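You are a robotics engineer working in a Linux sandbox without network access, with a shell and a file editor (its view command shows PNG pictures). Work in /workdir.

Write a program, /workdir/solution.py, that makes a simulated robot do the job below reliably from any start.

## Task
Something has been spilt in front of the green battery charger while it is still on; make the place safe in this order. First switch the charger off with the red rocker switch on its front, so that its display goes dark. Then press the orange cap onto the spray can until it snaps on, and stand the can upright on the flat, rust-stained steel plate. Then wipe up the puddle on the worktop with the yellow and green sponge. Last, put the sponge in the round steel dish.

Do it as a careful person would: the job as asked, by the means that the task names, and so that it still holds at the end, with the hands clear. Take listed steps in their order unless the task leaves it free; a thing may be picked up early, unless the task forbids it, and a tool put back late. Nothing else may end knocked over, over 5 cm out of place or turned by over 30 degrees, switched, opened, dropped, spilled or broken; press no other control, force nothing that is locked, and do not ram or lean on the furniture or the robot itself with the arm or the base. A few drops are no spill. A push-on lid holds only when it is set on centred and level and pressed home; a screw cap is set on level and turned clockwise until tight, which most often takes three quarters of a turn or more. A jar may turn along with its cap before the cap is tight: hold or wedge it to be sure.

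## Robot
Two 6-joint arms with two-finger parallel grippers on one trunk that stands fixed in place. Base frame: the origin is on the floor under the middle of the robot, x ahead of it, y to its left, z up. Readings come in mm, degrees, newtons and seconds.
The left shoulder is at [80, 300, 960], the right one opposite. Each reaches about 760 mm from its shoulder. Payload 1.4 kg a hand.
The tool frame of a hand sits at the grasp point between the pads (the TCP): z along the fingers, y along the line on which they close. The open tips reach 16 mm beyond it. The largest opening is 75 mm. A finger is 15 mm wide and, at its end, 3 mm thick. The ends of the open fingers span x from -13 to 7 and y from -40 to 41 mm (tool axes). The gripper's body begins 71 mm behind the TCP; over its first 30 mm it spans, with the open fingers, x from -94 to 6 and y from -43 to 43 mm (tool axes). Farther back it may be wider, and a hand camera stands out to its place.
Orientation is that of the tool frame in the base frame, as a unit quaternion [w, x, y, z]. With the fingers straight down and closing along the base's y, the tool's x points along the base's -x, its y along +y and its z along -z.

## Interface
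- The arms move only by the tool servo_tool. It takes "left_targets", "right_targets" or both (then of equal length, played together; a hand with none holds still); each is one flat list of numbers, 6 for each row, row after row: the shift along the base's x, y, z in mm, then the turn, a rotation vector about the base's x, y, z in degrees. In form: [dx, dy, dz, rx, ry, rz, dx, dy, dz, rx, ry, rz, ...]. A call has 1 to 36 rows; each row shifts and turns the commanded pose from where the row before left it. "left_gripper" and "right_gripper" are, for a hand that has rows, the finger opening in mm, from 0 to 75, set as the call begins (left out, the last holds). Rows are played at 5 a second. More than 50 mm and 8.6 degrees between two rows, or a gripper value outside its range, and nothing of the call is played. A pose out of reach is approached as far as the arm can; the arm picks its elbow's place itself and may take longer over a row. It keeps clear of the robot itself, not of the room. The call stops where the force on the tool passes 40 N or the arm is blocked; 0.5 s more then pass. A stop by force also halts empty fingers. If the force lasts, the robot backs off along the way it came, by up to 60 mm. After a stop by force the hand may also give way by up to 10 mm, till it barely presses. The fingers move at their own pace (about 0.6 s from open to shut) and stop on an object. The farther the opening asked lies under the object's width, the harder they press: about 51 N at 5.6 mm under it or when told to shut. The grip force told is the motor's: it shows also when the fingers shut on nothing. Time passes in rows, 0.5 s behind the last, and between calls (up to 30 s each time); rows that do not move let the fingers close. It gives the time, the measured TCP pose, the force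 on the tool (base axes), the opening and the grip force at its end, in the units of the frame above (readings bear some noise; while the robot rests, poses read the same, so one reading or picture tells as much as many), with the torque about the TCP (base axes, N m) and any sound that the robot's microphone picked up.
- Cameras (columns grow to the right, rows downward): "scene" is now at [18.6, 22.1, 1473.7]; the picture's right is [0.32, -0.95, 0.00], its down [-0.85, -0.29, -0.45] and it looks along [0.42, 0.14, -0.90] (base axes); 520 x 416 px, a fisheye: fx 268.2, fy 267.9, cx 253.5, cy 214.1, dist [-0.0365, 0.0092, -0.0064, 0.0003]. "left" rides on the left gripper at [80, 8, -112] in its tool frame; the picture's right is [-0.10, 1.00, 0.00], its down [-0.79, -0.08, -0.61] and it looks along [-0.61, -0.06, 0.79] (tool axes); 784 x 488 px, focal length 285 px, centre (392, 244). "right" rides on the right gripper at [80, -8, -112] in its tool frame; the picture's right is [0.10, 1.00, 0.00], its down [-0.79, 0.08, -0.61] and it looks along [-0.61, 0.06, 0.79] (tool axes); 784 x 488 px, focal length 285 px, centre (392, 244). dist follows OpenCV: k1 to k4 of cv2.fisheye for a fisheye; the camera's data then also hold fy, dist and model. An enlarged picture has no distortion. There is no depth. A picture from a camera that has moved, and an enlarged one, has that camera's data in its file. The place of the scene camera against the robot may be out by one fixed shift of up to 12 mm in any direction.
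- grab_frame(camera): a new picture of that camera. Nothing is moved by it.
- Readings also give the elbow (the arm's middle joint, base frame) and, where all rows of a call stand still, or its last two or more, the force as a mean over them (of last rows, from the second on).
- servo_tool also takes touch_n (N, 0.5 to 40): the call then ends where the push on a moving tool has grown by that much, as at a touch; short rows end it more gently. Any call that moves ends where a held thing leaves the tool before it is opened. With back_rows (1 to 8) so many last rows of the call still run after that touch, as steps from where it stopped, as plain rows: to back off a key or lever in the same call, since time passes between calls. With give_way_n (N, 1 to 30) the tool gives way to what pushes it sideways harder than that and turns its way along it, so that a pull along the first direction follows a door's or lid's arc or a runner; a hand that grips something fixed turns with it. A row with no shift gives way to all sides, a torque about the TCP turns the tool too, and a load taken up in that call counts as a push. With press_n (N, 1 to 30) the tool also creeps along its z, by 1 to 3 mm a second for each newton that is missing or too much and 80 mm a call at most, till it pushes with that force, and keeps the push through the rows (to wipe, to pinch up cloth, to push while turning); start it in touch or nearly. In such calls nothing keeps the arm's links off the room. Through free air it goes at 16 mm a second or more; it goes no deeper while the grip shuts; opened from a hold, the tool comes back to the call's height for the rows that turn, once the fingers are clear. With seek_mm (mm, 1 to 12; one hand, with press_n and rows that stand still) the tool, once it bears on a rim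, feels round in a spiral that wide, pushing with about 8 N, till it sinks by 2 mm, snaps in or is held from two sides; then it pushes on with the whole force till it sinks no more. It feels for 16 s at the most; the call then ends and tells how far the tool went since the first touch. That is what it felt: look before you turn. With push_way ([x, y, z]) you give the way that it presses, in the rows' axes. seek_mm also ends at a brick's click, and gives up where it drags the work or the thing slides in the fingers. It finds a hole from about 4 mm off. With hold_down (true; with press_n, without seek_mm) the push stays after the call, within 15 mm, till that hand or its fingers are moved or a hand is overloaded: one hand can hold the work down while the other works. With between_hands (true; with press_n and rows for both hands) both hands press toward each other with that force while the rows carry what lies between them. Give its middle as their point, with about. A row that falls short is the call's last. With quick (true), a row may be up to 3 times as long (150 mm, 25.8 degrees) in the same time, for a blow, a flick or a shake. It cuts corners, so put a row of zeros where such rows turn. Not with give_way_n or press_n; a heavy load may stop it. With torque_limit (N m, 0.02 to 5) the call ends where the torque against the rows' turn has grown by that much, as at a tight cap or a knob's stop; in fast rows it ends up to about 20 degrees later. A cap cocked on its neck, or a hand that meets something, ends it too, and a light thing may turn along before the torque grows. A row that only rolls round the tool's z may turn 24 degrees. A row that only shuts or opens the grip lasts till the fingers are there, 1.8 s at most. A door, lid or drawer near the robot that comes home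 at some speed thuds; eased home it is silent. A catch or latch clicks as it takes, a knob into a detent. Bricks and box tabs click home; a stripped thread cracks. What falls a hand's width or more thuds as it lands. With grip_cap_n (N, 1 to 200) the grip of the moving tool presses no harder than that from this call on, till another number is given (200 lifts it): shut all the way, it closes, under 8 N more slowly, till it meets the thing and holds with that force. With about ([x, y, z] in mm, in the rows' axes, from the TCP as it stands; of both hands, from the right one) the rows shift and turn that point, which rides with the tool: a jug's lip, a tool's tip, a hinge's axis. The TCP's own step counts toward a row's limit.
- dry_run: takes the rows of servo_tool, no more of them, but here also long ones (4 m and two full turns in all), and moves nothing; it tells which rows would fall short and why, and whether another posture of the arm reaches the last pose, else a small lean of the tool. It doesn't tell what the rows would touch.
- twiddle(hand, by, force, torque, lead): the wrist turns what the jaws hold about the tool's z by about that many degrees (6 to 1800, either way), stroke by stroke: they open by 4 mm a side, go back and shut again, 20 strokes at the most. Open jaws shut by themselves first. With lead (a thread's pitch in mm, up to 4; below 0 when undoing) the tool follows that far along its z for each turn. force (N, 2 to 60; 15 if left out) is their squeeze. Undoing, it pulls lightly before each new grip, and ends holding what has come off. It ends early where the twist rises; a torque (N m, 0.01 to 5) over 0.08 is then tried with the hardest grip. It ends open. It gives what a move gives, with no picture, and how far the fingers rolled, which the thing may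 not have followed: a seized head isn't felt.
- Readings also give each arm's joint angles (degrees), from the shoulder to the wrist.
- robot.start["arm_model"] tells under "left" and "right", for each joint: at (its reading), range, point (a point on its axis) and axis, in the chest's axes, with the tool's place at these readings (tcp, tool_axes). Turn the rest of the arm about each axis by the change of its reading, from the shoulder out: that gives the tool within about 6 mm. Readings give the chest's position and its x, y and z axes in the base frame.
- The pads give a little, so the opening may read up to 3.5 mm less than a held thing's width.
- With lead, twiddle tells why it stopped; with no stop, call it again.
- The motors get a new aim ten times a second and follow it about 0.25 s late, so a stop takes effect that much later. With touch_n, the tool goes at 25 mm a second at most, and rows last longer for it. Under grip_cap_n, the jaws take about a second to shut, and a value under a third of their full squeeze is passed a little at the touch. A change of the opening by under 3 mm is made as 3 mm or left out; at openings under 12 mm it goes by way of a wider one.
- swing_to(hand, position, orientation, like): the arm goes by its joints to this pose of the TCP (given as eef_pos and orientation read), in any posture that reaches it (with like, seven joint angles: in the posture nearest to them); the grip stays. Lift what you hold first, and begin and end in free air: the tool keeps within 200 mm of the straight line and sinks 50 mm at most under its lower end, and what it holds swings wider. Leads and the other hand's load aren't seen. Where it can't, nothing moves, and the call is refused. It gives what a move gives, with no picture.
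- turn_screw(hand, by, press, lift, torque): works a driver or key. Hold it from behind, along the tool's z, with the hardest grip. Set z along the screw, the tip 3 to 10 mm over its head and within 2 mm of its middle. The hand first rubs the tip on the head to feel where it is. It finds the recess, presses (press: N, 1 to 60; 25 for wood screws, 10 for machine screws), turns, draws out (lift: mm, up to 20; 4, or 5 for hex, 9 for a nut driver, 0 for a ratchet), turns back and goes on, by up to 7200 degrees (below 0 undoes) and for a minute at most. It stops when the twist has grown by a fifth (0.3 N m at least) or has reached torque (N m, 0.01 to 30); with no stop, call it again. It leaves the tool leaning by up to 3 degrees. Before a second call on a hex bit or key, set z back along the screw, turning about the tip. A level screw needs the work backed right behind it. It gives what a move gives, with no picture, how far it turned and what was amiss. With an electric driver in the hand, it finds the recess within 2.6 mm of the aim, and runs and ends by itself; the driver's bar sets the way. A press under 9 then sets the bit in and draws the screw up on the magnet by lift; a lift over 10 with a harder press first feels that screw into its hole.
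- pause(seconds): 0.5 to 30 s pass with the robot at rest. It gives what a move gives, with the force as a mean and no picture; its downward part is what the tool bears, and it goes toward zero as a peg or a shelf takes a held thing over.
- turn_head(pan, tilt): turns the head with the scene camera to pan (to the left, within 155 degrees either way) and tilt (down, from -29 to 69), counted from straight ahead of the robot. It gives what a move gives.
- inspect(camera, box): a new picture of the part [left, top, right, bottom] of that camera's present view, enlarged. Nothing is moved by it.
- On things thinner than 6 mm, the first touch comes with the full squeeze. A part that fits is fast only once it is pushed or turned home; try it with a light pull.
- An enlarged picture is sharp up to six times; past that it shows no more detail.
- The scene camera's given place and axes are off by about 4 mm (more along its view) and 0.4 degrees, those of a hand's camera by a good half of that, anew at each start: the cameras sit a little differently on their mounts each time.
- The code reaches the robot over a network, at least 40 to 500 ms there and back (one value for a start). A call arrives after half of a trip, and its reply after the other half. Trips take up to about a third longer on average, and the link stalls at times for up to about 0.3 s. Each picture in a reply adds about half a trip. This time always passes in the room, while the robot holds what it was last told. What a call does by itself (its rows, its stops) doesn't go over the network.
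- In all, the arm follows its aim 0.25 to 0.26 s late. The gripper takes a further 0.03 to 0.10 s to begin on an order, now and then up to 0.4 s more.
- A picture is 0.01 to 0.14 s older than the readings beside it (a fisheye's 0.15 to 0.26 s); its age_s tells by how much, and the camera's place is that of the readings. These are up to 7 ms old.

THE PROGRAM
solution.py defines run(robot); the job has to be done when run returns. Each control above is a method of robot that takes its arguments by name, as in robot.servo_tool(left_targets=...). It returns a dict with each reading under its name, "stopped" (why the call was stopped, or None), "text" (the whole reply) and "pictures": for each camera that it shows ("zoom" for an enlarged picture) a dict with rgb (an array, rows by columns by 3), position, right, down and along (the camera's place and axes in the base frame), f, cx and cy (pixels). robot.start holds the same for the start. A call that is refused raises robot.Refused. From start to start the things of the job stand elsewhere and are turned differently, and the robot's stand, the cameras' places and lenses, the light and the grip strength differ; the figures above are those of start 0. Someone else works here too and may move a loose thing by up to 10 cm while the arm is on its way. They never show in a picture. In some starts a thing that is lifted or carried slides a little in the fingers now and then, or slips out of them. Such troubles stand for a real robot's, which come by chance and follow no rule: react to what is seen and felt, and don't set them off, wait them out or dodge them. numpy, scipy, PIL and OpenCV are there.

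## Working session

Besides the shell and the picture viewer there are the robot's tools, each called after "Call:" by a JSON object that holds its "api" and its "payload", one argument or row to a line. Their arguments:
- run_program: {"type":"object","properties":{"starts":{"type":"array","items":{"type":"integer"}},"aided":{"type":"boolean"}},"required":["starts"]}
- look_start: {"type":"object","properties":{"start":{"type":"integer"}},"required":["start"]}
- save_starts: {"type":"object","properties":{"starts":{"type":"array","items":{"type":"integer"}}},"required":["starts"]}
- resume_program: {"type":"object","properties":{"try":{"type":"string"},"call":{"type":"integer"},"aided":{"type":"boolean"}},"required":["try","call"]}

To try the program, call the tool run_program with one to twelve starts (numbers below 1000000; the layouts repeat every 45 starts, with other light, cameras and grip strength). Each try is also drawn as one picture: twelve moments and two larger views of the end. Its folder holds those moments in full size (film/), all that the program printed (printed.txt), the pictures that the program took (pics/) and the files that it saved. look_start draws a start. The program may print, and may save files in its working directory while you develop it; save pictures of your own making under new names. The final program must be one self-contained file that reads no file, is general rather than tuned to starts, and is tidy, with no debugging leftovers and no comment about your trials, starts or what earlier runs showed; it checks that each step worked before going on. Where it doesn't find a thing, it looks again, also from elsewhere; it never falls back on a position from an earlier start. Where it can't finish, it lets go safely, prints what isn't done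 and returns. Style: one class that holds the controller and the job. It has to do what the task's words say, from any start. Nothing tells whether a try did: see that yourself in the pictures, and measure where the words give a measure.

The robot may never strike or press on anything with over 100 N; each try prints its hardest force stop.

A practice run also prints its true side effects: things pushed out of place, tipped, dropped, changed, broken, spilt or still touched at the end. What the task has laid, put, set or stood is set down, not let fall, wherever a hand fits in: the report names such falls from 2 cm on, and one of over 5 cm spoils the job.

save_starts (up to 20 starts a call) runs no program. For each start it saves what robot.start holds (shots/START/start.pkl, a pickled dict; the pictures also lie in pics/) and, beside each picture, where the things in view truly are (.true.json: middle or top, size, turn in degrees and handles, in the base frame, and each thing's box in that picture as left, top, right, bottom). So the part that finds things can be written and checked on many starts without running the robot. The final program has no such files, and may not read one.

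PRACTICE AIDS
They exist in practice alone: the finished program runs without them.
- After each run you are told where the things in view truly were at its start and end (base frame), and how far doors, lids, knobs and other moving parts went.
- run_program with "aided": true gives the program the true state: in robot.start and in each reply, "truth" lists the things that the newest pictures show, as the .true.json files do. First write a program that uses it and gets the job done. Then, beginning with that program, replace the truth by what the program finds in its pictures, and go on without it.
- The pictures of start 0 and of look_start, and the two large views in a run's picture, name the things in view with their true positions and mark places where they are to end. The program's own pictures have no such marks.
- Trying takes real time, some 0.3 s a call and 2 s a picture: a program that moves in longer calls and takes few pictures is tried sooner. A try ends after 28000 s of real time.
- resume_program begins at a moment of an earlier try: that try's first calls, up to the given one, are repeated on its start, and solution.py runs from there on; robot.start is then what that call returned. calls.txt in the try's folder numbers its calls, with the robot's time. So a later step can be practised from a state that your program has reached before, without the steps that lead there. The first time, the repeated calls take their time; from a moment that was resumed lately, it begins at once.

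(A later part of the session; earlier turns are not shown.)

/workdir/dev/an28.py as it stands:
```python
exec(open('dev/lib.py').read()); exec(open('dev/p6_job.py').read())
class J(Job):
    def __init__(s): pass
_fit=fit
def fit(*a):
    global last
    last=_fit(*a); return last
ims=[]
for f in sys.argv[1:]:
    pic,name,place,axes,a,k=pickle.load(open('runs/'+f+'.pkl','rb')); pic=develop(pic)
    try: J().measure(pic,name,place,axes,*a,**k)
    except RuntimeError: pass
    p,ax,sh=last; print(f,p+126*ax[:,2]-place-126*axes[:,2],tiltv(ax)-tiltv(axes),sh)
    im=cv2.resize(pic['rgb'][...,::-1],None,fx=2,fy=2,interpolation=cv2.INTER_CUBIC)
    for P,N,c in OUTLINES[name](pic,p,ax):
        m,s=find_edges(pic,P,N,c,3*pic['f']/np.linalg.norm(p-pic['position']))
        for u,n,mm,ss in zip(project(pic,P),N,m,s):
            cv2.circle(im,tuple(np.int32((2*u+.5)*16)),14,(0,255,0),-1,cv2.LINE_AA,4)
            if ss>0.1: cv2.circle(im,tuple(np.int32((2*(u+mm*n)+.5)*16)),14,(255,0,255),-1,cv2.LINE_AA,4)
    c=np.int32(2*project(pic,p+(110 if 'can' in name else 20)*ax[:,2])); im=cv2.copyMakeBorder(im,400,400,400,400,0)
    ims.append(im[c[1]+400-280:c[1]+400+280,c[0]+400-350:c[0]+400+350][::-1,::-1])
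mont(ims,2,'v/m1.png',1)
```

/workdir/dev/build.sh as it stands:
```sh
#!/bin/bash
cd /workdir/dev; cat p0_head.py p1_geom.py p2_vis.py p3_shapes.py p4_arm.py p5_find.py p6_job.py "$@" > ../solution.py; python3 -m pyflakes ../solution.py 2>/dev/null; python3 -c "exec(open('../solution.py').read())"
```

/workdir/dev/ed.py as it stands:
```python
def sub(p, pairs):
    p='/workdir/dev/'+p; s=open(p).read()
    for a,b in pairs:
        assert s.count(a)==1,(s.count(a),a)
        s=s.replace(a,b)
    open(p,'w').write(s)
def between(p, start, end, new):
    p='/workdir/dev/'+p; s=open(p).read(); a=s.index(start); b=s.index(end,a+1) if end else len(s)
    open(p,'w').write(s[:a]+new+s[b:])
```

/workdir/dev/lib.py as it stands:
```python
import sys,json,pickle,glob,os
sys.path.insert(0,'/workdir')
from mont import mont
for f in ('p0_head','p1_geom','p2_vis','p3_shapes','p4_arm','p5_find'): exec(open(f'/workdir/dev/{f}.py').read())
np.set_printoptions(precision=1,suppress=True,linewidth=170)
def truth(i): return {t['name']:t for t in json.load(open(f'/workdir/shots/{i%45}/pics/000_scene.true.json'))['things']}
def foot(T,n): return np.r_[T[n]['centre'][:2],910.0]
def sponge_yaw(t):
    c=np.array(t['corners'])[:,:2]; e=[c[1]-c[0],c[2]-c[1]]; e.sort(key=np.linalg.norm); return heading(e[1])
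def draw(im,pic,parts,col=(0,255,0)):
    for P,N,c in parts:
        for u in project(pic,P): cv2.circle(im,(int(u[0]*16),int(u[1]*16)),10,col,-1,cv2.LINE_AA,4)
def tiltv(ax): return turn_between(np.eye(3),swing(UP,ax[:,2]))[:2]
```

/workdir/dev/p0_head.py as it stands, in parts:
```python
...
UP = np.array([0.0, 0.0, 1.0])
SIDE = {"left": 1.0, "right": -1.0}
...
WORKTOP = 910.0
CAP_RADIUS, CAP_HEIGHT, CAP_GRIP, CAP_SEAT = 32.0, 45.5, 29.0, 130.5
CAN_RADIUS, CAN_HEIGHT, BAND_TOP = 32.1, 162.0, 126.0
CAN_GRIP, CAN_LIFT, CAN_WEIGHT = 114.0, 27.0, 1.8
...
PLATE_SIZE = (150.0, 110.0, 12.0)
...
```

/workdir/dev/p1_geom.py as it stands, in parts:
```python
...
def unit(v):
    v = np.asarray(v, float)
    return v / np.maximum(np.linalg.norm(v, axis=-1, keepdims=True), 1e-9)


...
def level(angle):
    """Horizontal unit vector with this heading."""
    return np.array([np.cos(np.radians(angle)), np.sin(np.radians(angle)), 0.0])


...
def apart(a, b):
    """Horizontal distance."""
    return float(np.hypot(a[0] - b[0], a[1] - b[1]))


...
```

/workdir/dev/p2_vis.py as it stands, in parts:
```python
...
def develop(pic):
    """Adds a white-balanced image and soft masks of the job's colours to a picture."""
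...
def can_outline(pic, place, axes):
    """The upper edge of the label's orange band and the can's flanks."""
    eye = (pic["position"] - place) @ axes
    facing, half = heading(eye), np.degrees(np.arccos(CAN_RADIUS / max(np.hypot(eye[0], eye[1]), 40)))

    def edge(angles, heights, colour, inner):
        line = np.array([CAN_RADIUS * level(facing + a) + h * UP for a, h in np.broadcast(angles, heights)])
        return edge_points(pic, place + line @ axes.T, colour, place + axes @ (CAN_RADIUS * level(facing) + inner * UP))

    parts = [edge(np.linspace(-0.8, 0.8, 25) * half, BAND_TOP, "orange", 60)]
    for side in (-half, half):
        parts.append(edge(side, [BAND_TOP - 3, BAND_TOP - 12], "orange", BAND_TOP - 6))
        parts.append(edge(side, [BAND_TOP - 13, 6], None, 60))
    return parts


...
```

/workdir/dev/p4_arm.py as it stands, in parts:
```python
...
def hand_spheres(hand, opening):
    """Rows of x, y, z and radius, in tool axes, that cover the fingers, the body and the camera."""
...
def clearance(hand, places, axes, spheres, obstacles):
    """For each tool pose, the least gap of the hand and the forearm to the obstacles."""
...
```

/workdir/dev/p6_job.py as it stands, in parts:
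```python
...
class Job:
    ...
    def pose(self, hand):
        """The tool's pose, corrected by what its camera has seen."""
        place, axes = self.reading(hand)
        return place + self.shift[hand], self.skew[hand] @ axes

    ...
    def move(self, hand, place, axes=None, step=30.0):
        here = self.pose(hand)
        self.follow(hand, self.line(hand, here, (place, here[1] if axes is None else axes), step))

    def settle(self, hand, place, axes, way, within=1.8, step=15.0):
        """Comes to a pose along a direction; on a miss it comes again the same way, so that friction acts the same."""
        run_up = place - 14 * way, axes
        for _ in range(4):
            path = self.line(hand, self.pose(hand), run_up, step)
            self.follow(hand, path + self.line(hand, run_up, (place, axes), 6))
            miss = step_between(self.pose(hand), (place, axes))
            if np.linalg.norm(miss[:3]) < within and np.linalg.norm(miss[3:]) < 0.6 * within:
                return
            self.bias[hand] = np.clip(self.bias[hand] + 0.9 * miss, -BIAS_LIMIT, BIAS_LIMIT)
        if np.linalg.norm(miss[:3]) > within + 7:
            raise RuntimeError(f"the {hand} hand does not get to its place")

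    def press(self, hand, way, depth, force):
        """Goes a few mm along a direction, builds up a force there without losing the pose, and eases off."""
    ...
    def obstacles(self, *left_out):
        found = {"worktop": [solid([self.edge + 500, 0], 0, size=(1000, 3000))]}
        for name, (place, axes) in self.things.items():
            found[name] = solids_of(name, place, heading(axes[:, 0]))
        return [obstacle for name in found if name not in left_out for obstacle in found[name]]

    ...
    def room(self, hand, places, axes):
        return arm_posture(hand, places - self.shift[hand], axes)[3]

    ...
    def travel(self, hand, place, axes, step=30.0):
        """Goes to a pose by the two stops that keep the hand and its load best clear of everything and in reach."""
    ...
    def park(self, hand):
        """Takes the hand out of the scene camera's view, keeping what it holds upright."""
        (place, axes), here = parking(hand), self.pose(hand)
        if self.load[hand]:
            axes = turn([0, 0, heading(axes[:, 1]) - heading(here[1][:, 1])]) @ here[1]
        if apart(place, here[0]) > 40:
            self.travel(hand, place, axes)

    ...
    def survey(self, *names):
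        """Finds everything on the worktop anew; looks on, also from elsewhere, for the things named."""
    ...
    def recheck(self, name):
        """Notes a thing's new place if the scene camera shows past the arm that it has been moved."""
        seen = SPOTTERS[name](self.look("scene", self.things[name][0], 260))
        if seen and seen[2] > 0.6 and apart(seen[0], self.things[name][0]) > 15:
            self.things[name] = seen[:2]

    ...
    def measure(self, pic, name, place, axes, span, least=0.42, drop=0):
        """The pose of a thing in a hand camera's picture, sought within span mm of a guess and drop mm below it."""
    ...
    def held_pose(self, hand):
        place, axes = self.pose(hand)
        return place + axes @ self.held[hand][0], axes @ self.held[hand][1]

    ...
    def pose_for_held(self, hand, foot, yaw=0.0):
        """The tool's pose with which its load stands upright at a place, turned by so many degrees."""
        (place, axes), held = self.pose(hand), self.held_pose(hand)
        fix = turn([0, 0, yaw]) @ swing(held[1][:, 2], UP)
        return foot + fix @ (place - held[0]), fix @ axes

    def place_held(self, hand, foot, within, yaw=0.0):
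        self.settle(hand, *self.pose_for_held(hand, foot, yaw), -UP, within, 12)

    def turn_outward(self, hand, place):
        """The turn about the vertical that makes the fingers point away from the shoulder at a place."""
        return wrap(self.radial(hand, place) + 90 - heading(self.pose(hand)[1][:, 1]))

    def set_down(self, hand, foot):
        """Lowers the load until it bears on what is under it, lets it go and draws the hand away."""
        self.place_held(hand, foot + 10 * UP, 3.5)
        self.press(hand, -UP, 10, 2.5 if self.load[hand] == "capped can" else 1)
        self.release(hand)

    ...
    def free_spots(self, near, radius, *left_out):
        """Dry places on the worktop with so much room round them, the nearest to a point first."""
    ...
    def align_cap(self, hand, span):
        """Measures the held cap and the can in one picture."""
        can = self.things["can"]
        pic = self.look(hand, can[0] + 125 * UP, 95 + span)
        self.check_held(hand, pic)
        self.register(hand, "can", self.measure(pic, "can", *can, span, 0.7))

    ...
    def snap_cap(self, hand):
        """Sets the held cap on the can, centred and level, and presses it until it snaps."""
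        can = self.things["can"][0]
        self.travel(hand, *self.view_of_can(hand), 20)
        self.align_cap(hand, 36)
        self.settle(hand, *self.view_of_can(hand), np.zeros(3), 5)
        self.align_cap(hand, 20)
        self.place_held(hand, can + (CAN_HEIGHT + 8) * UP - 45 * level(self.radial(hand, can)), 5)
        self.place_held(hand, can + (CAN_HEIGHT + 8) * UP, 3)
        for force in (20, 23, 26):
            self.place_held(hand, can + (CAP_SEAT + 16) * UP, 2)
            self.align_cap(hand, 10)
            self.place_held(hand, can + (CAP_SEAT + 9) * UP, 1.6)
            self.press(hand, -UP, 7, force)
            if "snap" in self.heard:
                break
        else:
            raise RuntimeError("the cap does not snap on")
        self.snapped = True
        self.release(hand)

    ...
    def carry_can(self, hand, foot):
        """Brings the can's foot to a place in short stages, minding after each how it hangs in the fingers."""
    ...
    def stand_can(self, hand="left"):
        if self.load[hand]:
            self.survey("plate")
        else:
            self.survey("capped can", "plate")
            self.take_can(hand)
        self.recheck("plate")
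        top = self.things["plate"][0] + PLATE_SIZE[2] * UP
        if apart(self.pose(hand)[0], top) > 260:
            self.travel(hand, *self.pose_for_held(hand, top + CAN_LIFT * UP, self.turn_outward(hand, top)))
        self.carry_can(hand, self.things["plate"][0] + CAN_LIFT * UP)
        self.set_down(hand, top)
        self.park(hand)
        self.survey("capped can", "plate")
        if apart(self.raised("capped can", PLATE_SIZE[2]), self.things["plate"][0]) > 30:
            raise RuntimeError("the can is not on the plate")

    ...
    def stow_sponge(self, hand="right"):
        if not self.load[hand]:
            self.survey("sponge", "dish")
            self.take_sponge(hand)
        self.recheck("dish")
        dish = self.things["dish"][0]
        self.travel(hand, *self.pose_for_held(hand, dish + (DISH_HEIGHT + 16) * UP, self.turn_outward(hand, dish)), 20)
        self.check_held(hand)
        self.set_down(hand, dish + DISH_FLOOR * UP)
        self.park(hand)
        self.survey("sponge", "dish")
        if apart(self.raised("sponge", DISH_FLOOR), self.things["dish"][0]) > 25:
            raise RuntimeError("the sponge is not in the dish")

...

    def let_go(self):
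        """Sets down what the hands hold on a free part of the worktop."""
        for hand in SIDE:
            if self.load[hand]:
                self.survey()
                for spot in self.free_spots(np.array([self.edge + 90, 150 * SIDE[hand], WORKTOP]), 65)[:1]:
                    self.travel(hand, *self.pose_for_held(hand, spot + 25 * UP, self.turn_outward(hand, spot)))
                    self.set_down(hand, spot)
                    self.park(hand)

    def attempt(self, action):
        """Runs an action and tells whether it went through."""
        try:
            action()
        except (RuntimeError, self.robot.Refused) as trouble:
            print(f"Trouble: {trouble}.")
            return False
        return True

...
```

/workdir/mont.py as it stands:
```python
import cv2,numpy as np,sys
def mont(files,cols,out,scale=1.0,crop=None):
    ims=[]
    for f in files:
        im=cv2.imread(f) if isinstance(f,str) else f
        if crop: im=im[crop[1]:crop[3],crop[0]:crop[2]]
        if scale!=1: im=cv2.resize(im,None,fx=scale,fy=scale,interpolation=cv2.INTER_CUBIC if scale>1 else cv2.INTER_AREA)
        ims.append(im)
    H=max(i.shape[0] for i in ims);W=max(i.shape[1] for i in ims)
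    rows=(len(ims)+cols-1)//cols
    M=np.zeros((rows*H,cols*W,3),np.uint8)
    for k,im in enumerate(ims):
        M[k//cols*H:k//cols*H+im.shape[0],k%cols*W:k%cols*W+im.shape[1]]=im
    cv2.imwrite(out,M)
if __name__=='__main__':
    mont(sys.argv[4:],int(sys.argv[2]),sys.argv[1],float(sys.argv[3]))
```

View /workdir/v/m1.png

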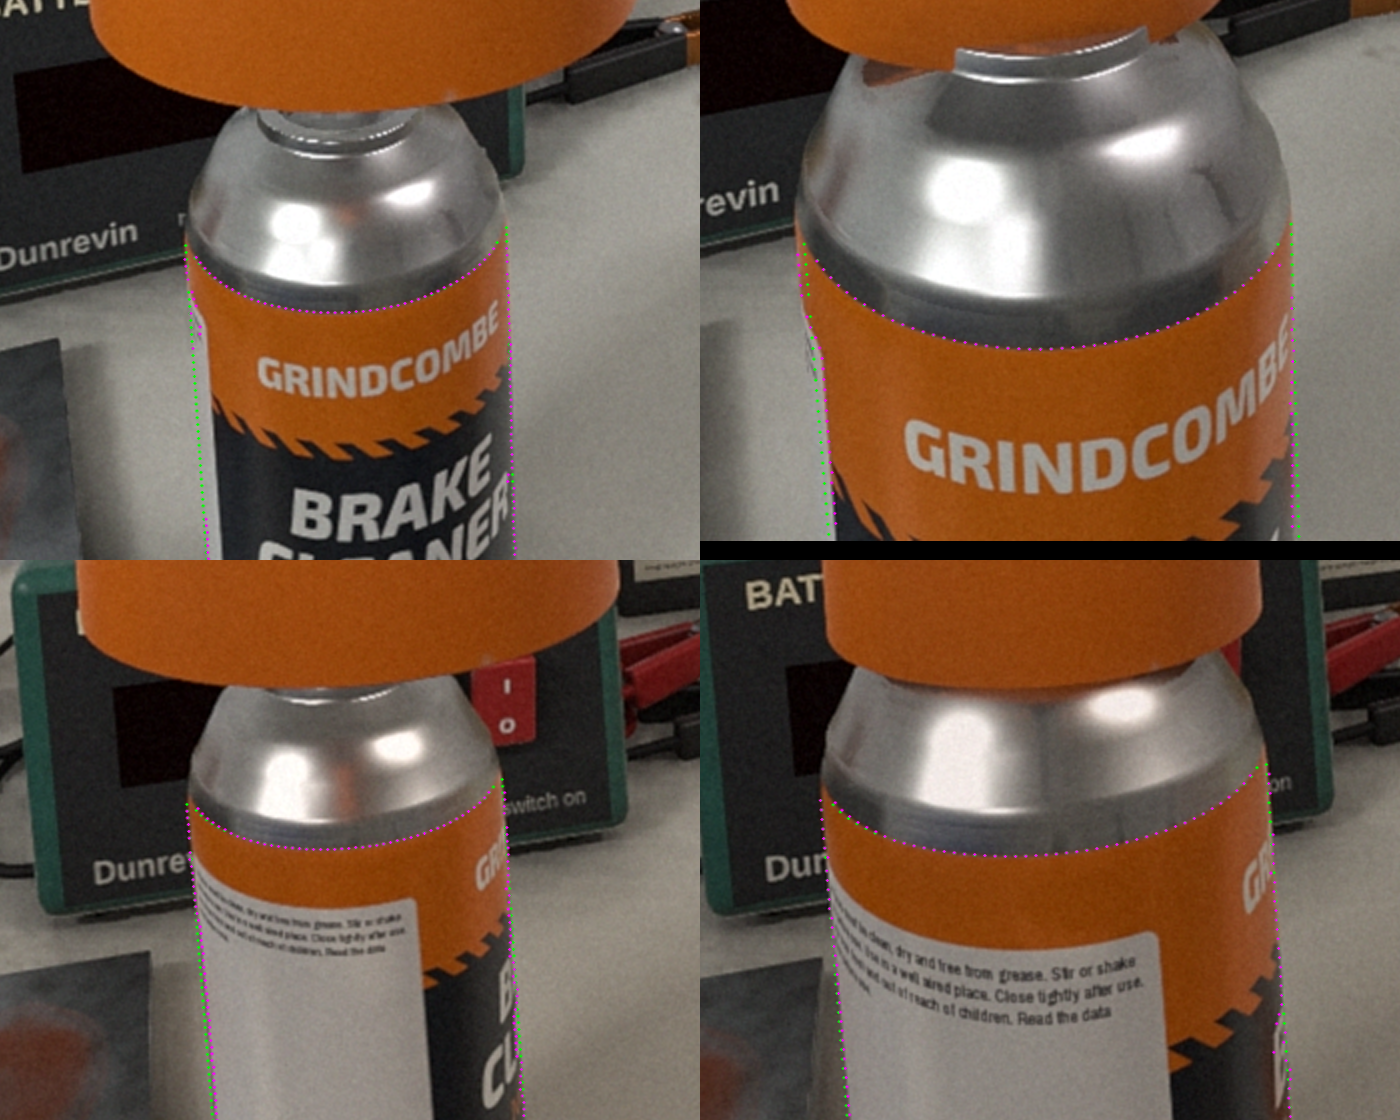

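```bash
cd /workdir && python3 - <<'E'
exec(open('dev/ed.py').read())
sub('p2_vis.py',[('''    def edge(angles, heights, colour, inner):
''','''    def edge(angles, heights, colour, inner, spacing=1.5):
'''),('''place + axes @ (CAN_RADIUS * level(facing) + inner * UP))''','''place + axes @ (CAN_RADIUS * level(facing) + inner * UP), spacing)'''),
('''[BAND_TOP - 3, BAND_TOP - 12], "orange", BAND_TOP - 6))''','''[BAND_TOP - 2, BAND_TOP - 11], "orange", BAND_TOP - 6, SPC))''')])
E
cat > dev/an29.py <<'E'
exec(open('dev/lib.py').read()); exec(open('dev/p6_job.py').read())
import re
class J(Job):
    def __init__(s): pass
_fit=fit
def fit(*a):
    global last
    last=_fit(*a); return last
def go(pic,name,place,axes,a,k):
    try: J().measure(pic,name,place,axes,*a,**k)
    except RuntimeError: pass
    p,ax,sh=last; return p+126*ax[:,2]-place-126*axes[:,2],sh
E=[]
for d in sorted(glob.glob('runs/028_start*')+glob.glob('runs/03[12]_start*')):
    L=re.findall(r'(fit\d+_can) snap_cap/align_cap d \[([^\]]*)\]',open(d+'/log.txt').read())
    P=[pickle.load(open(f'{d}/{t}.pkl','rb')) for t,_ in L]
    i=next((i for i,p in enumerate(P) if p[4][0]<=10 and i),None)
    if i is None: continue
    old=np.array(L[i-1][1].split(),float); row=[]
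    far,near=(develop(P[j][0]) for j in (i-1,i))
    out=unit((P[i][2]-near['position'])*[1,1,0])
    for SPC in (1.5,0.75,0.5,0.35):
        f,s1=go(far,*P[i-1][1:]); n,s2=go(near,*P[i][1:])
        row.append([(n-(f-old))@out,n@out,s1,s2])
    row=np.array(row); E.append(row)
    print(d[5:],row[:,0],row[:,1]-row[0,1],(row[:,2]*100).round(),(row[:,3]*100).round())
E=np.array(E); print(np.median(E,0)*10,np.std(E,0)*10)
E
python3 dev/an29.py | sed 's/  */ /g'
```

```text
028_start12 [1.7 1.7 1.7 1.7] [ 0. -0. -0. -0.] [98. 98. 97. 97.] [97. 97. 96. 96.]
028_start13 [0.9 0.9 0.9 0.9] [ 0. -0. -0.1 -0.1] [98. 98. 97. 96.] [98. 98. 97. 97.]
028_start14 [2.6 2. 1.9 1.5] [ 0. -3.2 -3.4 -3.9] [81. 81. 82. 81.] [76. 78. 75. 72.]
028_start15 [0.4 0.4 0.4 0.4] [ 0. -0.1 -0.1 -0.1] [95. 93. 91. 90.] [97. 95. 94. 92.]
028_start16 [1.3 1.1 1. 1. ] [ 0. -0.4 -0.5 -0.5] [92. 88. 85. 82.] [89. 82. 79. 76.]
028_start17 [ 1.6 -10.3 -10.3 -10.3] [ 0. -0.1 -0.1 -0.2] [95. 79. 83. 84.] [97. 95. 94. 93.]
028_start18 [1.1 1.1 1.1 1.2] [ 0. -0.1 -0.1 -0.1] [94. 91. 89. 88.] [96. 91. 91. 89.]
028_start19 [1. 1. 1. 1.] [ 0. -0.2 -0.2 -0.3] [95. 94. 90. 88.] [94. 90. 88. 85.]
028_start20 [1.6 1.7 1.7 1.7] [0. 0. 0. 0.] [92. 88. 84. 81.] [86. 80. 76. 74.]
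028_start21 [0.5 0.7 0.7 0.7] [ 0. -0.1 -0.1 -0.1] [91. 85. 81. 78.] [98. 99. 98. 98.]
028_start22 [1. 1. 1. 1.] [ 0. -0. -0.1 -0.1] [95. 91. 88. 87.] [95. 92. 90. 87.]
031_start12 [1.6 1.6 1.6 1.6] [0. 0. 0. 0.] [100. 100. 100. 99.] [100. 100. 100. 100.]
031_start17 [1.6 1.7 1.7 1.7] [ 0. -0.1 -0.1 -0.1] [100. 100. 99. 99.] [98. 97. 96. 95.]
031_start23 [6.2 6.2 6.2 6.2] [ 0. -0.1 -0.1 -0. ] [100. 100. 99. 98.] [95. 96. 94. 91.]
031_start27 [1. 1. 1. 1.1] [ 0. -0. -0. -0.1] [100. 100. 100. 100.] [100. 100. 100. 100.]
031_start3 [1.7 1.7 1.7 1.7] [ 0. -0. -0. -0.] [100. 100. 99. 99.] [100. 100. 100. 100.]
031_start33 [2.2 2.2 2.2 2.2] [0. 0.1 0.1 0.1] [89. 87. 84. 80.] [95. 92. 88. 86.]
031_start35 [1. 1.1 1.1 1.1] [ 0. -0. -0. -0.] [100. 100. 100. 100.] [100. 100. 100. 100.]
031_start41 [2. 1.9 2. 2. ] [ 0. -0. -0.1 -0.1] [97. 96. 94. 94.] [98. 97. 94. 94.]
031_start51 [-0. 0.3 0.4 0.4] [0. 0.3 0.3 0.4] [100. 100. 100. 100.] [100. 92. 91. 94.]
031_start56 [-8.1 -1.8 -2.6 -3.2] [ 0. 0. -0.8 -1.5] [72. 86. 87. 89.] [67. 64. 66. 63.]
031_start63 [1.3 1.4 1.4 1.4] [ 0. -0. -0.1 -0.1] [97. 94. 93. 92.] [97. 95. 93. 92.]
032_start24 [1.6 1.6 1.6 1.6] [ 0. 0. -0. -0.] [100. 100. 100. 100.] [100. 100. 100. 100.]
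032_start26 [1.5 2.4 2. 2.1] [ 0. -0.1 -0.7 -0.7] [90. 84. 79. 75.] [90. 83. 79. 75.]
032_start29 [4.3 4.3 4.3 4.3] [ 0. 0. 0. -0.] [93. 89. 87. 86.] [98. 97. 94. 94.]
032_start31 [1.6 1.6 1.6 1.6] [ 0. -0. -0. -0.] [100. 100. 99. 99.] [100. 100. 100. 100.]
032_start33 [2.9 3. 3.1 3.1] [ 0. -0. -0. -0.] [92. 89. 85. 82.] [96. 93. 92. 90.]
032_start34 [1.1 1.1 1.1 1.1] [ 0. 0. 0. -0.] [100. 100. 100. 100.] [100. 100. 100. 100.]
032_start35 [1.7 1.7 1.8 1.8] [0. 0. 0. 0.] [100. 100. 100. 100.] [100. 100. 100. 100.]
032_start40 [1.9 1.8 1.8 1.8] [ 0. -0.1 -0.1 -0.1] [100. 100. 100. 100.] [100. 100. 100. 100.]
032_start43 [1.4 1.6 1.7 1.6] [ 0. -0.2 -0.3 -0.3] [92. 86. 85. 82.] [92. 86. 80. 76.]
032_start51 [1.5 1.5 1.6 1.6] [ 0. -0. -0. -0.] [100. 100. 100. 99.] [93. 91. 87. 85.]
032_start56 [ 0.7 -0.7 -0.6 -14.8] [ 0. -1.8 -1.8 -1.7] [89. 81. 78. 60.] [80. 79. 72. 69.]
032_start63 [2.6 2.6 2.6 2.6] [ 0. -0. -0. -0.] [93. 92. 91. 88.] [98. 97. 97. 96.]
[[15.5 12.4 9.6 9.7]
 [15.7 11.7 9.4 9.6]
 [15.8 11.4 9.2 9.4]
 [15.7 11.2 9.1 9.3]] [[19.9 34.2 0.6 0.7]
 [23.8 36.2 0.7 0.8]
 [24.1 36.8 0.7 0.9]
 [36.3 37.3 0.9 1. ]]
```

```bash
cd /workdir && ls runs/028_start14/*_can.pkl runs/028_start17/*_can.pkl; sed -i 's/^ims=\[\]/ims=[]; SPC=float(os.environ.get("SPC",1.5))/' dev/an28.py; SPC=0.75 python3 dev/an28.py $(ls runs/028_start14/*_can.pkl runs/028_start17/*_can.pkl | sed 's/runs.//;s/.pkl//')
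```

```text
runs/028_start14/fit16_can.pkl
runs/028_start14/fit18_can.pkl
runs/028_start14/fit20_can.pkl
runs/028_start17/fit16_can.pkl
runs/028_start17/fit18_can.pkl
runs/028_start17/fit20_can.pkl
028_start14/fit16_can [ 7.2 -6.5  3.4] [ 0.3 -1.1] 0.8108108108108109
028_start14/fit18_can [-1.8  2.7 -0.9] [ 0.1 -0.2] 0.7764705882352941
028_start14/fit20_can [-3.4  4.   1.9] [ 0.2 -0.2] 0.7297297297297297
028_start17/fit16_can [ 11.5   9.7 -19.9] [ 2.  -0.5] 0.7931034482758621
028_start17/fit18_can [ 1.4 -1.7  0.3] [ 0.1 -0.2] 0.9506172839506173
028_start17/fit20_can [-0.1 -1.5 -0.3] [-0.2 -0.1] 0.9863013698630136
```

View /workdir/v/m1.png

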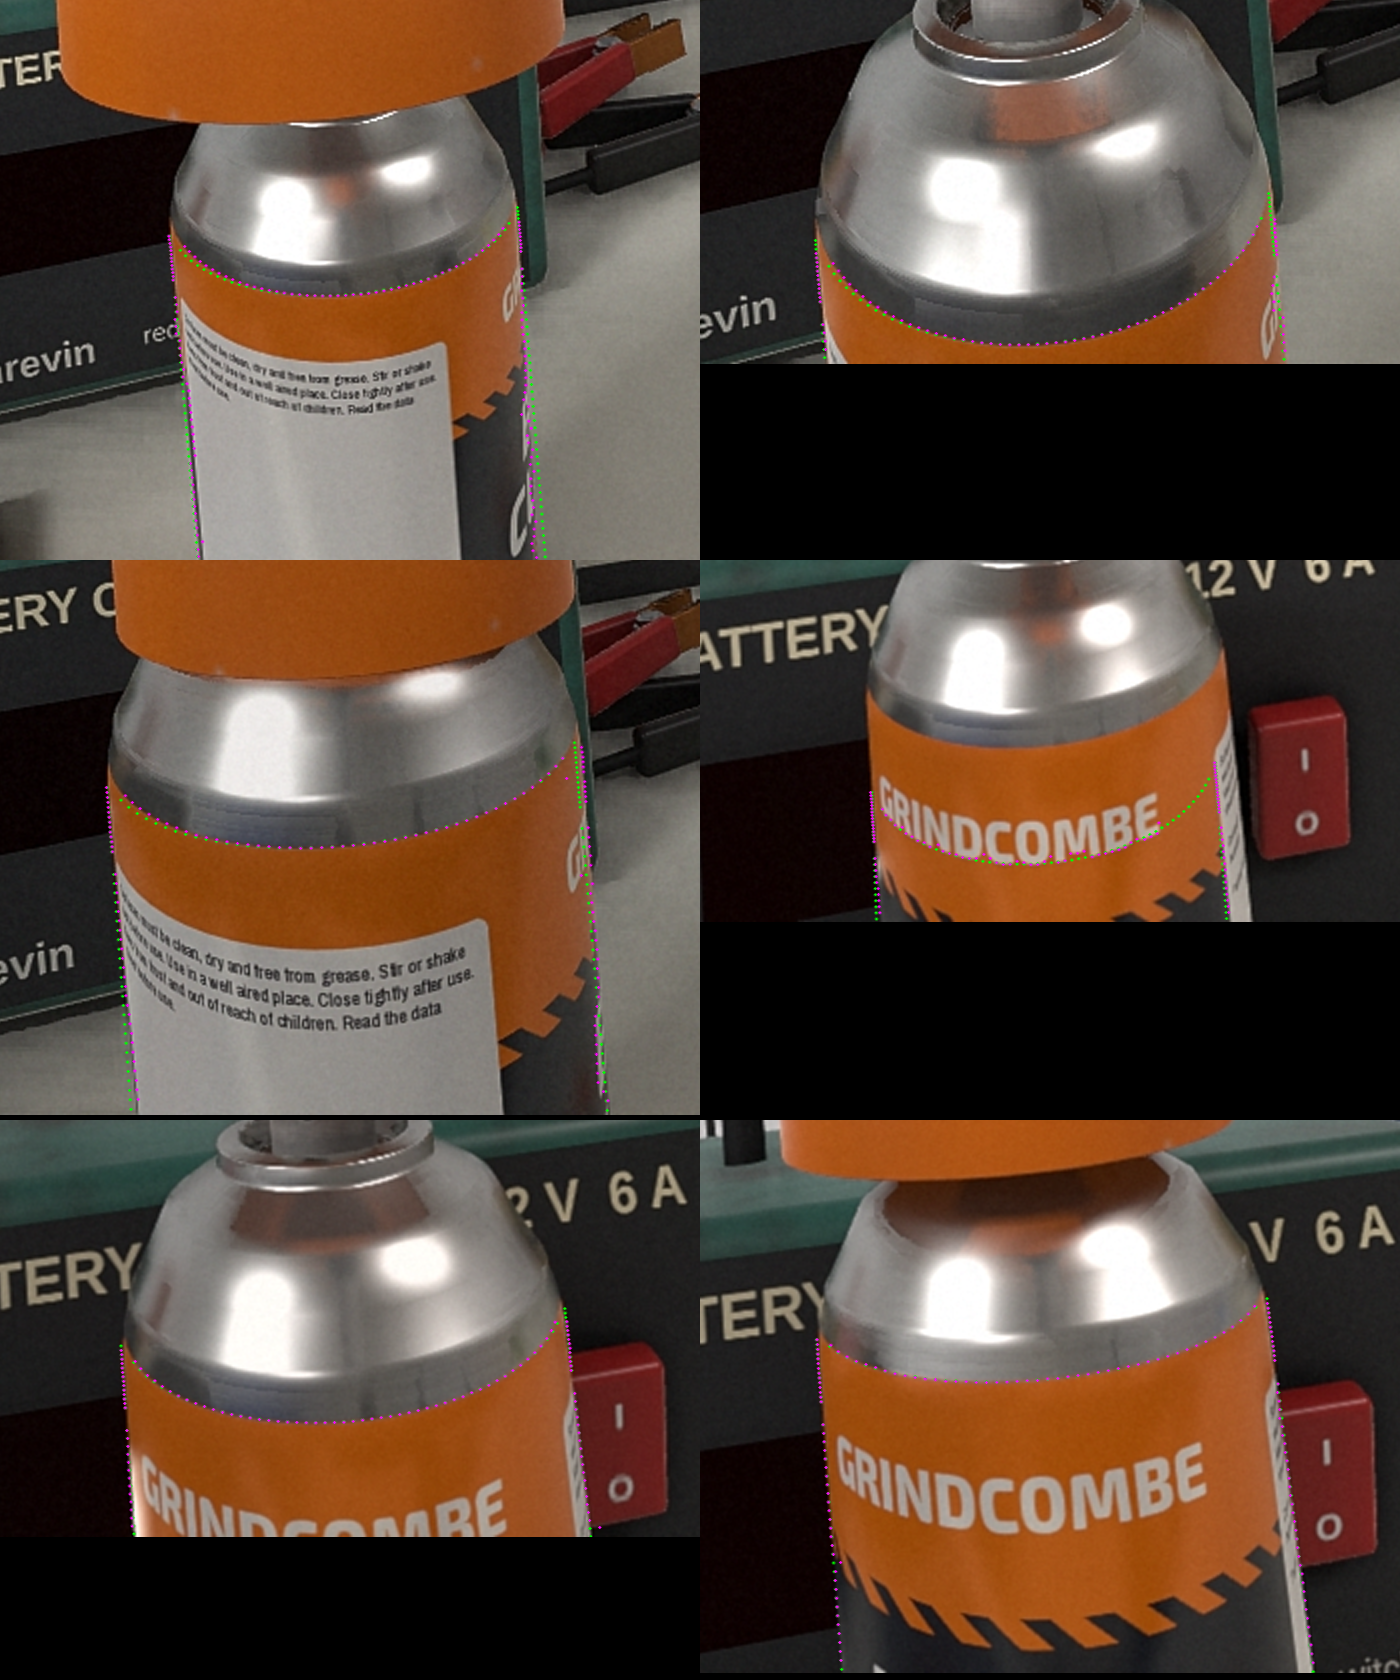

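```bash
cd /workdir && python3 - <<'E'
exec(open('dev/ed.py').read())
sub('p2_vis.py',[('''    def edge(angles, heights, colour, inner, spacing=1.5):
''','''    def edge(angles, heights, colour, inner):
'''),('''inner * UP), spacing)''','''inner * UP))'''),
('''BAND_TOP - 6, SPC))''','''BAND_TOP - 6))''')])
E
cat > dev/an30.py <<'E'
import re,glob,numpy as np
np.set_printoptions(precision=1,suppress=True)
n=0
for f in sorted(glob.glob('runs/028_start*/log.txt')+glob.glob('runs/03[12]_start*/log.txt')):
    L=[l for l in open(f).read().split('\n') if re.match(r't\d+ ',l)]
    for i,l in enumerate(L):
        m=re.search(r'SETTLE x(\d+) w([\d.]+) miss \[([^\]]*)\]',l)
        if not m: continue
        k=int(m[1]); n+=1
        if k<2: continue
        P=np.array([re.search(r'> \[([^\]]*)\]',x)[1].split() for x in L[i-k+1:i+1]],float)
        M=P[-1]+np.array(m[3].split(),float)[:3]-P
        for a,b in zip(M,M[1:]):
            if np.linalg.norm(b)>max(3.5,float(m[2])) and a@b>0.5*a@a:
                print(f[5:-8],l.split()[0],l.split()[1],m[2],*M); break
print(n)
E
python3 dev/an30.py
```

```text
028_start13 t27 switch_off/press_rocker 4 [ 3.1  1.4 -3.1] [-2.6  0.8 -7.6] [-0.2 -0.7  4.9] [0.3 1.6 0.2]
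028_start14 t84 cap_can/take_cap 1.8 [ 0.8 -0.4  3.7] [ 1.8 -0.2  3.6] [-1.4 -0.5 -1.1] [ 0.2  0.8 -5.5]
028_start16 t141 wrapped/stand_can 4 [-1.9  2.1  5.9] [-0.7 -1.2  7.2] [-0.6 -0.6  0.4]
028_start17 t82 cap_can/snap_cap 2 [ 1.6 -0.6 -1.1] [ 0.1 -0.6 -3.8] [ 0.7 -0.4 -1.4]
028_start17 t223 take_sponge/grasp_sponge 2.5 [-0.4 -1.5 -8.5] [-0.6  1.2  5.6] [-0.2  1.4  3.7] [-0.2 -0.2 -0.6]
028_start18 t184 take_sponge/grasp_sponge 2.5 [ 1.9 -2.4 -6. ] [ 0.3 -0.7 -3.8] [-0.7  2.   1.7] [-0.9  0.5  3.6]
028_start18 t224 take_sponge/grasp_sponge 3 [-0.5  0.2 -5.1] [-0.6  0.7 -4. ] [-0.8  0.4 -1.3]
028_start18 t230 take_sponge/grasp_sponge 2.5 [-0.4 -0.7  3.6] [0.9 0.1 5.2] [0.5 0.3 1.5]
028_start21 t138 wrapped/stand_can 4 [0.2 0.5 4.1] [-1.2  0.2  5.2] [-0.7 -0.5 -0.2]
028_start23 t26 switch_off/press_rocker 4 [ 1.5 -0.5 -5.3] [-1.1  1.  -4.6] [ 0.4 -0.3  1.8]
031_start27 t33 switch_off/press_rocker 1.8 [ 2.2  0.  -2.5] [-0.1 -0.4 -1.8] [-1.5  0.2 -3.2] [1.  0.  4.7]
031_start27 t220 wipe/take_sponge 4 [-3.5 -0.1  6.5] [ 0.2 -0.3  5.4] [-0.3  0.6 -0.8]
031_start27 t317 stow_sponge/set_down 3.5 [-0.5  0.4  5.1] [0.8 0.5 4.1] [-0.1 -0.5  0.3]
031_start3 t125 stand_can/carry_can 5 [ 2.9 -0.1  8.1] [-0.8  0.  10. ] [-0.2 -0.5  3. ]
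031_start35 t77 cap_can/snap_cap 3 [-0.2  0.   5. ] [-1.3 -0.8  5.2] [-0.4  0.1 -0.1]
031_start35 t84 cap_can/snap_cap 1.6 [ 1.2 -0.3 -2.6] [ 1.1  1.1 -2.2] [ 0.3  0.5 -5.5] [-1.3  0.5  2. ]
031_start41 t131 stand_can/take_can 5 [ 2.2 -0.9 10.1] [-0.3  0.   7. ] [-0.8 -0.1  5.5] [-0.4  0.   1.2]
031_start41 t143 stand_can/carry_can 5 [ 0.5 -0.2 -9.6] [ 0.2 -0.1 -5.3] [0.9 0.1 4. ]
031_start41 t150 stand_can/set_down 3.5 [1.  0.9 3.4] [-0.7  0.1  7. ] [-0.1 -0.4  3.9] [ 0.8  0.3 -0.3]
031_start43 t191 let_go/set_down 3.5 [-3.3  1.1 -6.1] [-3.1  1.  -5.6] [-2.5  1.2 -5.2] [-1.3  0.4 -4.6]
031_start56 t90 cap_can/snap_cap 5 [ -4.8   0.9 -11.9] [ -4.7   1.3 -11.3] [ -4.7   2.  -10. ] [-0.4  1.2 -9.4]
031_start56 t98 cap_can/snap_cap 3 [ -3.5  -0.1 -11.3] [ -0.1  -1.  -11. ] [ -0.1  -0.5 -10.9] [13.9 -2.9 16.5]
031_start56 t195 let_go/set_down 3.5 [ 0.   2.5 -6.3] [-3.1  2.3 -5.9] [-1.   1.2 -5.5] [-3.5  1.  -4.8]
032_start31 t216 stow_sponge/set_down 3.5 [ -4.8  -1.1 -15.7] [ -5.2   0.2 -12.3] [-5.3 -1.3 -9.7] [-4.2 -1.5 -5.7]
032_start35 t179 take_sponge/grasp_sponge 1.8 [ 0.5 -1.6  1.4] [ 0.8 -1.2 -1.1] [-1.4  0.4  2.4] [2.1 0.5 3.4]
032_start43 t174 stand_can/set_down 3.5 [-1.4 -0.9  5.3] [1.2 1.  4.7] [ 0.2 -0.2  2.6]
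032_start43 t225 take_sponge/grasp_sponge 1.8 [1.5 0.2 5.4] [ 1.  -0.3 -2.8] [-0.7  0.  -4.6] [ 0.  -0.8 -1.4]
032_start56 t95 cap_can/snap_cap 2 [-0.3  1.2 -8.5] [ 1.6 -0.1 -7.7] [-2.   0.8 -7.5] [-2.3  0.8 -7. ]
032_start56 t103 cap_can/snap_cap 1.6 [ -8.8   0.9 -13.6] [ -7.5   1.4 -14.5] [ -1.    0.4 -15.1] [ -1.4   0.3 -15. ]
032_start56 t136 cap_can/snap_cap 2 [ 1.7 -0.2 -7.2] [-0.3 -0.7 -6.7] [-0.5 -0.3 -6.3] [-0.1  1.1 -5.6]
032_start56 t144 cap_can/snap_cap 1.6 [ -8.4  -1.5 -14.9] [ -7.3  -0.4 -15.3] [ -4.5   0.4 -16.4] [ -2.2   1.2 -16.6]
032_start56 t179 cap_can/snap_cap 2 [ 0.4  0.9 -6.5] [-0.1 -0.1 -5.7] [ 0.5  0.8 -5.4] [ 0.7 -0.4 -5. ]
032_start56 t186 cap_can/snap_cap 1.6 [ -7.9   2.  -14.4] [ -6.5   1.3 -15.2] [ -5.9   1.  -15.4] [ -2.    0.7 -16. ]
032_start56 t221 cap_can/snap_cap 2 [ 1.5 -1.2 -6.2] [-0.8  0.1 -6.1] [ 0.3  0.4 -5.7] [ 0.8  0.1 -4.5]
032_start56 t228 cap_can/snap_cap 1.6 [ -8.3   1.2 -15.2] [ -7.2   1.5 -15.4] [ -5.8   1.7 -16.1] [ -4.3   1.2 -16.6]
032_start56 t264 cap_can/snap_cap 2 [-0.1 -0.3 -6.3] [-0.7  0.3 -5.5] [ 0.7  0.2 -5. ] [ 1.7 -0.7 -4.3]
032_start56 t271 cap_can/snap_cap 1.6 [ -7.6   0.  -14.7] [ -6.6   0.4 -15.3] [ -5.6   1.2 -15.6] [ -2.9   0.9 -16.2]
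1566
```

```bash
cd /workdir && python3 - <<'E'
exec(open('dev/ed.py').read())
sub('p6_job.py',[('''        run_up = place - 14 * way, axes
        for _ in range(4):
''','''        run_up, bias, short = (place - 14 * way, axes), self.bias[hand], 0.0
        for _ in range(4):
'''),('''                return
            self.bias[hand] = np.clip(''','''                return
            if short > 7 and miss[:3] @ way > max(0.65 * short, 7):
                self.bias[hand] = bias
                self.move(hand, place - (short + 14) * way, axes, step)
                raise RuntimeError(f"something is in the {hand} hand's way")
            short = miss[:3] @ way
            self.bias[hand] = np.clip('''),
('''        self.place_held(hand, can + (CAN_HEIGHT + 8) * UP, 3)
        for force in (20, 23, 26):
            self.place_held(hand, can + (CAP_SEAT + 16) * UP, 2)
            self.align_cap(hand, 10)
            self.place_held(hand, can + (CAP_SEAT + 9) * UP, 1.6)
            self.press(hand, -UP, 7, force)
            if "snap" in self.heard:
                break
''','''        for force in (20, 22, 24, 26):
            self.place_held(hand, can + (CAN_HEIGHT + 8) * UP, 2.5)
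            self.move(hand, *self.pose_for_held(hand, can + (CAP_SEAT + 16) * UP), 6)
            self.align_cap(hand, 12)
            if apart(self.held_pose(hand)[0], can) < 8:
                self.place_held(hand, can + (CAP_SEAT + 9) * UP, 1.6)
                self.press(hand, -UP, 7, force)
                if "snap" in self.heard:
                    break
            self.move(hand, self.pose(hand)[0] + 20 * UP, step=10)
'''),
('''        self.recheck("plate")
        top = self.things["plate"][0] + PLATE_SIZE[2] * UP
        if apart(self.pose(hand)[0], top) > 260:
            self.travel(hand, *self.pose_for_held(hand, top + CAN_LIFT * UP, self.turn_outward(hand, top)))
        self.carry_can(hand, self.things["plate"][0] + CAN_LIFT * UP)
        self.set_down(hand, top)
''','''        top = self.things["plate"][0] + PLATE_SIZE[2] * UP
        if apart(self.pose(hand)[0], top) > 260:
            self.travel(hand, *self.pose_for_held(hand, top + CAN_LIFT * UP, self.turn_outward(hand, top)))
        for _ in range(2):
            self.recheck("plate")
            self.carry_can(hand, self.things["plate"][0] + CAN_LIFT * UP)
        self.set_down(hand, self.things["plate"][0] + PLATE_SIZE[2] * UP)
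'''),
('''        self.recheck("dish")
        dish = self.things["dish"][0]
''','''        beside = np.maximum(self.things["dish"][0] + [-60, 130 * SIDE[hand], 90], [self.edge + 60, -620, 0])
        self.travel(hand, *self.pose_for_held(hand, beside, self.turn_outward(hand, beside)), 20)
        self.survey("dish")
        dish = self.things["dish"][0]
'''),
])
between('p6_job.py','    def let_go(self):','    def attempt(self','''    def let_go(self):
        """Sets down what the hands hold on a free part of the worktop."""
        for hand in SIDE:
            if self.load[hand]:
                self.survey()
                spots = self.free_spots(np.array([self.edge + 90, 100 * SIDE[hand], WORKTOP]), 55)
                if not len(spots):
                    raise RuntimeError(f"there is no room for the {self.load[hand]}")
                poses = [self.pose_for_held(hand, spot, self.turn_outward(hand, spot)) for spot in spots]
                places, frames = (np.array(part) for part in zip(*poses))
                gaps = [clearance(hand, places - back * unit(frames[..., 2] * [1, 1, 0]), frames,
                                  hand_spheres(hand, 75), self.obstacles("worktop")) for back in (0, 50, 100)]
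                best = np.argmax(np.min([*gaps, 2 * self.room(hand, places, frames)], 0).clip(None, 40))
                self.travel(hand, places[best] + 25 * UP, frames[best])
                self.set_down(hand, spots[best])
                self.park(hand)

''')
E
cat dev/sim.py | head -120; dev/build.sh dbg.py
```

```text
"""Offline kinematic rehearsal: true layout + frame errors, no vision."""
exec(open('dev/lib.py').read()); exec(open('dev/p6_job.py').read())
import traceback,time
def caller():
    names=[f.name for f in traceback.extract_stack() if f.name not in ('follow','move','settle','caller','attempt','run','place_held','<module>','note')]
    return '/'.join(names[-2:])
class Stub:
    class Refused(Exception): pass
    def __init__(s,start): s.start=start
class Sim(Job):
    def __init__(s,i,seed=0,move=None):
        T=truth(i); r=s.r=np.random.default_rng(seed*100+i); sw=np.array(T['charger switch']['centre'])
        now={}
        for h in SIDE:
            p,a=parking(h); now[h+'_opening']=75; now[h+'_grip_force']=0
        s.rd={h:parking(h) for h in SIDE}
        super().__init__(Stub(now))
        e=np.r_[r.uniform(-14,14,2),0]*(seed>0); s.err=e
        s.true={'charger':(sw+[81,60,-69]+e,np.eye(3)),'can':(foot(T,'brake cleaner can')+e,np.eye(3)),'cap':(foot(T,'lid')+e,np.eye(3)),'plate':(foot(T,'steel plate')+e,turn([0,0,T['steel plate']['yaw']])),
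          'sponge':(foot(T,'sponge')+e,turn([0,0,sponge_yaw(T['sponge'])])),'dish':(foot(T,'steel parts dish')+e,np.eye(3))}
        s.edge=sw[0]-219+e[0]; s.wetpts=sw+[-88,-258,-69]+e+grid(np.arange(-35,36,5),np.arange(-50,51,5),[0]); s.wiped=0
        s.rooms={}; s.gaps={}; s.trouble=[]; s.seed=seed
        if move:
            s.things=dict(s.true); s.puddle=s.wetpts
            rad={'cap':33,'can':33,'sponge':50,'dish':75,'plate':80}[move]
            for _ in range(200):
                p=s.true[move][0]+r.uniform(40,100)*level(r.uniform(0,360))
                if p[0]>s.edge+rad and min(distance_to(o,p) for o in s.obstacles('worktop',move))>rad+10 and np.linalg.norm(s.wetpts-p,axis=1).min()>rad:
                    s.true[move]=p,s.true[move][1]; break
            s.puddle=None
    def reading(s,h): return s.rd[h]
    def unfold(s): pass
    def servo(s,h,rows,**o): pass
    def follow(s,h,path):
        P=np.array([p for p,a,f in path]); A=np.array([a for p,a,f in path]); c=caller()
        aims=[aim_for(h,p-s.shift[h],a,f,np.zeros(6)) for p,a,f in path]
        room=arm_posture(h,np.array([p for p,a in aims]),np.array([a for p,a in aims]))[3].min()
        s.rooms[c]=min(s.rooms.get(c,99),room)
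        if 'travel' in c:
            g=clearance(h,P,A,s.spheres(h),s.obstacles('worktop')).min(); 
            s.gaps[c]=min(s.gaps.get(c,99),g)
        s.rd[h]=P[-1]-s.shift[h],A[-1]; s.force[h]=np.array(path[-1][2],float)
    def press(s,*a):
        super().press(*a); s.heard='click snap'
    def grip(s,h,o):
        s.now[h+'_opening']=max(o,62) if o<75 and caller().endswith('take_up/grip') else o; s.now[h+'_grip_force']=10*(o<75)
    def survey(s,*n):
        s.things=dict(s.true); s.head_view={'position':np.array([0,0,1e9])}
    def take_up(s,h,name,o): super().take_up(h,name,o); del s.true[name]
    def release(s,h):
        name=s.load[h]; p,a=s.held_pose(h)
        if name=='cap': s.true['capped can']=s.true.pop('can')
        else: s.true[name]=np.r_[p[:2],910],a
        super().release(h)
    def sight(s,h,name,span):
        if span>20 and s.seed: s.shift[h]=s.err+s.r.uniform(-1,1,3)*[8,8,15]
    def check_held(s,h,pic=None): pass
    def recheck(s,n): pass
    def mount(s,h): return dict(position=np.array([80.,8,-112]),right=np.array([-.1,1,0]),down=np.array([-.79,-.08,-.61]),along=np.array([-.61,-.06,.79]),f=285,cx=392,cy=244)
    def align_cap(s,h,span): s.sight(h,'can',span)
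    def find_rocker(s):
        p,a=s.things['charger']; s.things['rocker']=p+a@ROCKER_PLACE,a; return s.things['rocker']
    def look(s,*a): return {'position':s.pose('left')[0]}
    def display_glow(s,h):
        s.measure=lambda *a,**k: 1/0
        try: super().display_glow(h)
        except ZeroDivisionError: return 0
    def find_wet(s):
        s.wiped+=1; return s.wetpts if s.wiped<2 else None
    def attempt(s,action):
        try: action(); return True
        except RuntimeError as e: s.trouble.append(f'{action.__name__}: {e}'); return False
def one(a):
    import io
    j=Sim(*a); t=time.process_time()
    with contextlib.redirect_stdout(io.StringIO()): j.run()
    return a,sorted(set(j.trouble)),{k:round(v) for k,v in j.rooms.items() if v<4},{k:round(v) for k,v in j.gaps.items() if v<15},round(time.process_time()-t)
if __name__=='__main__':
    seeds=eval(sys.argv[1]); mv=sys.argv[2] if len(sys.argv)>2 and sys.argv[2]!='-' else None
    lay=eval(sys.argv[3]) if len(sys.argv)>3 else range(45)
    with multiprocessing.Pool() as pool:
        for r in pool.imap(one,[(i,s,mv) for s in seeds for i in lay]):
            if r[1] or r[2] or r[3]: print(r[0][:2],r[1] or '','room',r[2],'gap',r[3],r[4])
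```

```bash
cd /workdir && export OMP_NUM_THREADS=1 && time python3 dev/sim.py '[1]' 2>&1 | tail -30
```

```text
(1, 1)  room {} gap {'scrub/travel': 10} 8
(3, 1)  room {} gap {'scrub/travel': 14} 11
(20, 1)  room {} gap {'scrub/travel': 10} 8
(23, 1)  room {} gap {'scrub/travel': 11} 12
(24, 1)  room {} gap {'scrub/travel': 10} 8
(29, 1)  room {} gap {'scrub/travel': 10} 7
(30, 1)  room {} gap {'scrub/travel': 10} 7
(39, 1)  room {} gap {'scrub/travel': 11} 8
(40, 1)  room {'wipe/scrub': -1} gap {} 8
(42, 1)  room {} gap {'scrub/travel': 11} 8
(44, 1)  room {} gap {'scrub/travel': 11} 9
real	3m22.791s
user	6m38.224s
sys	0m0.460s
```

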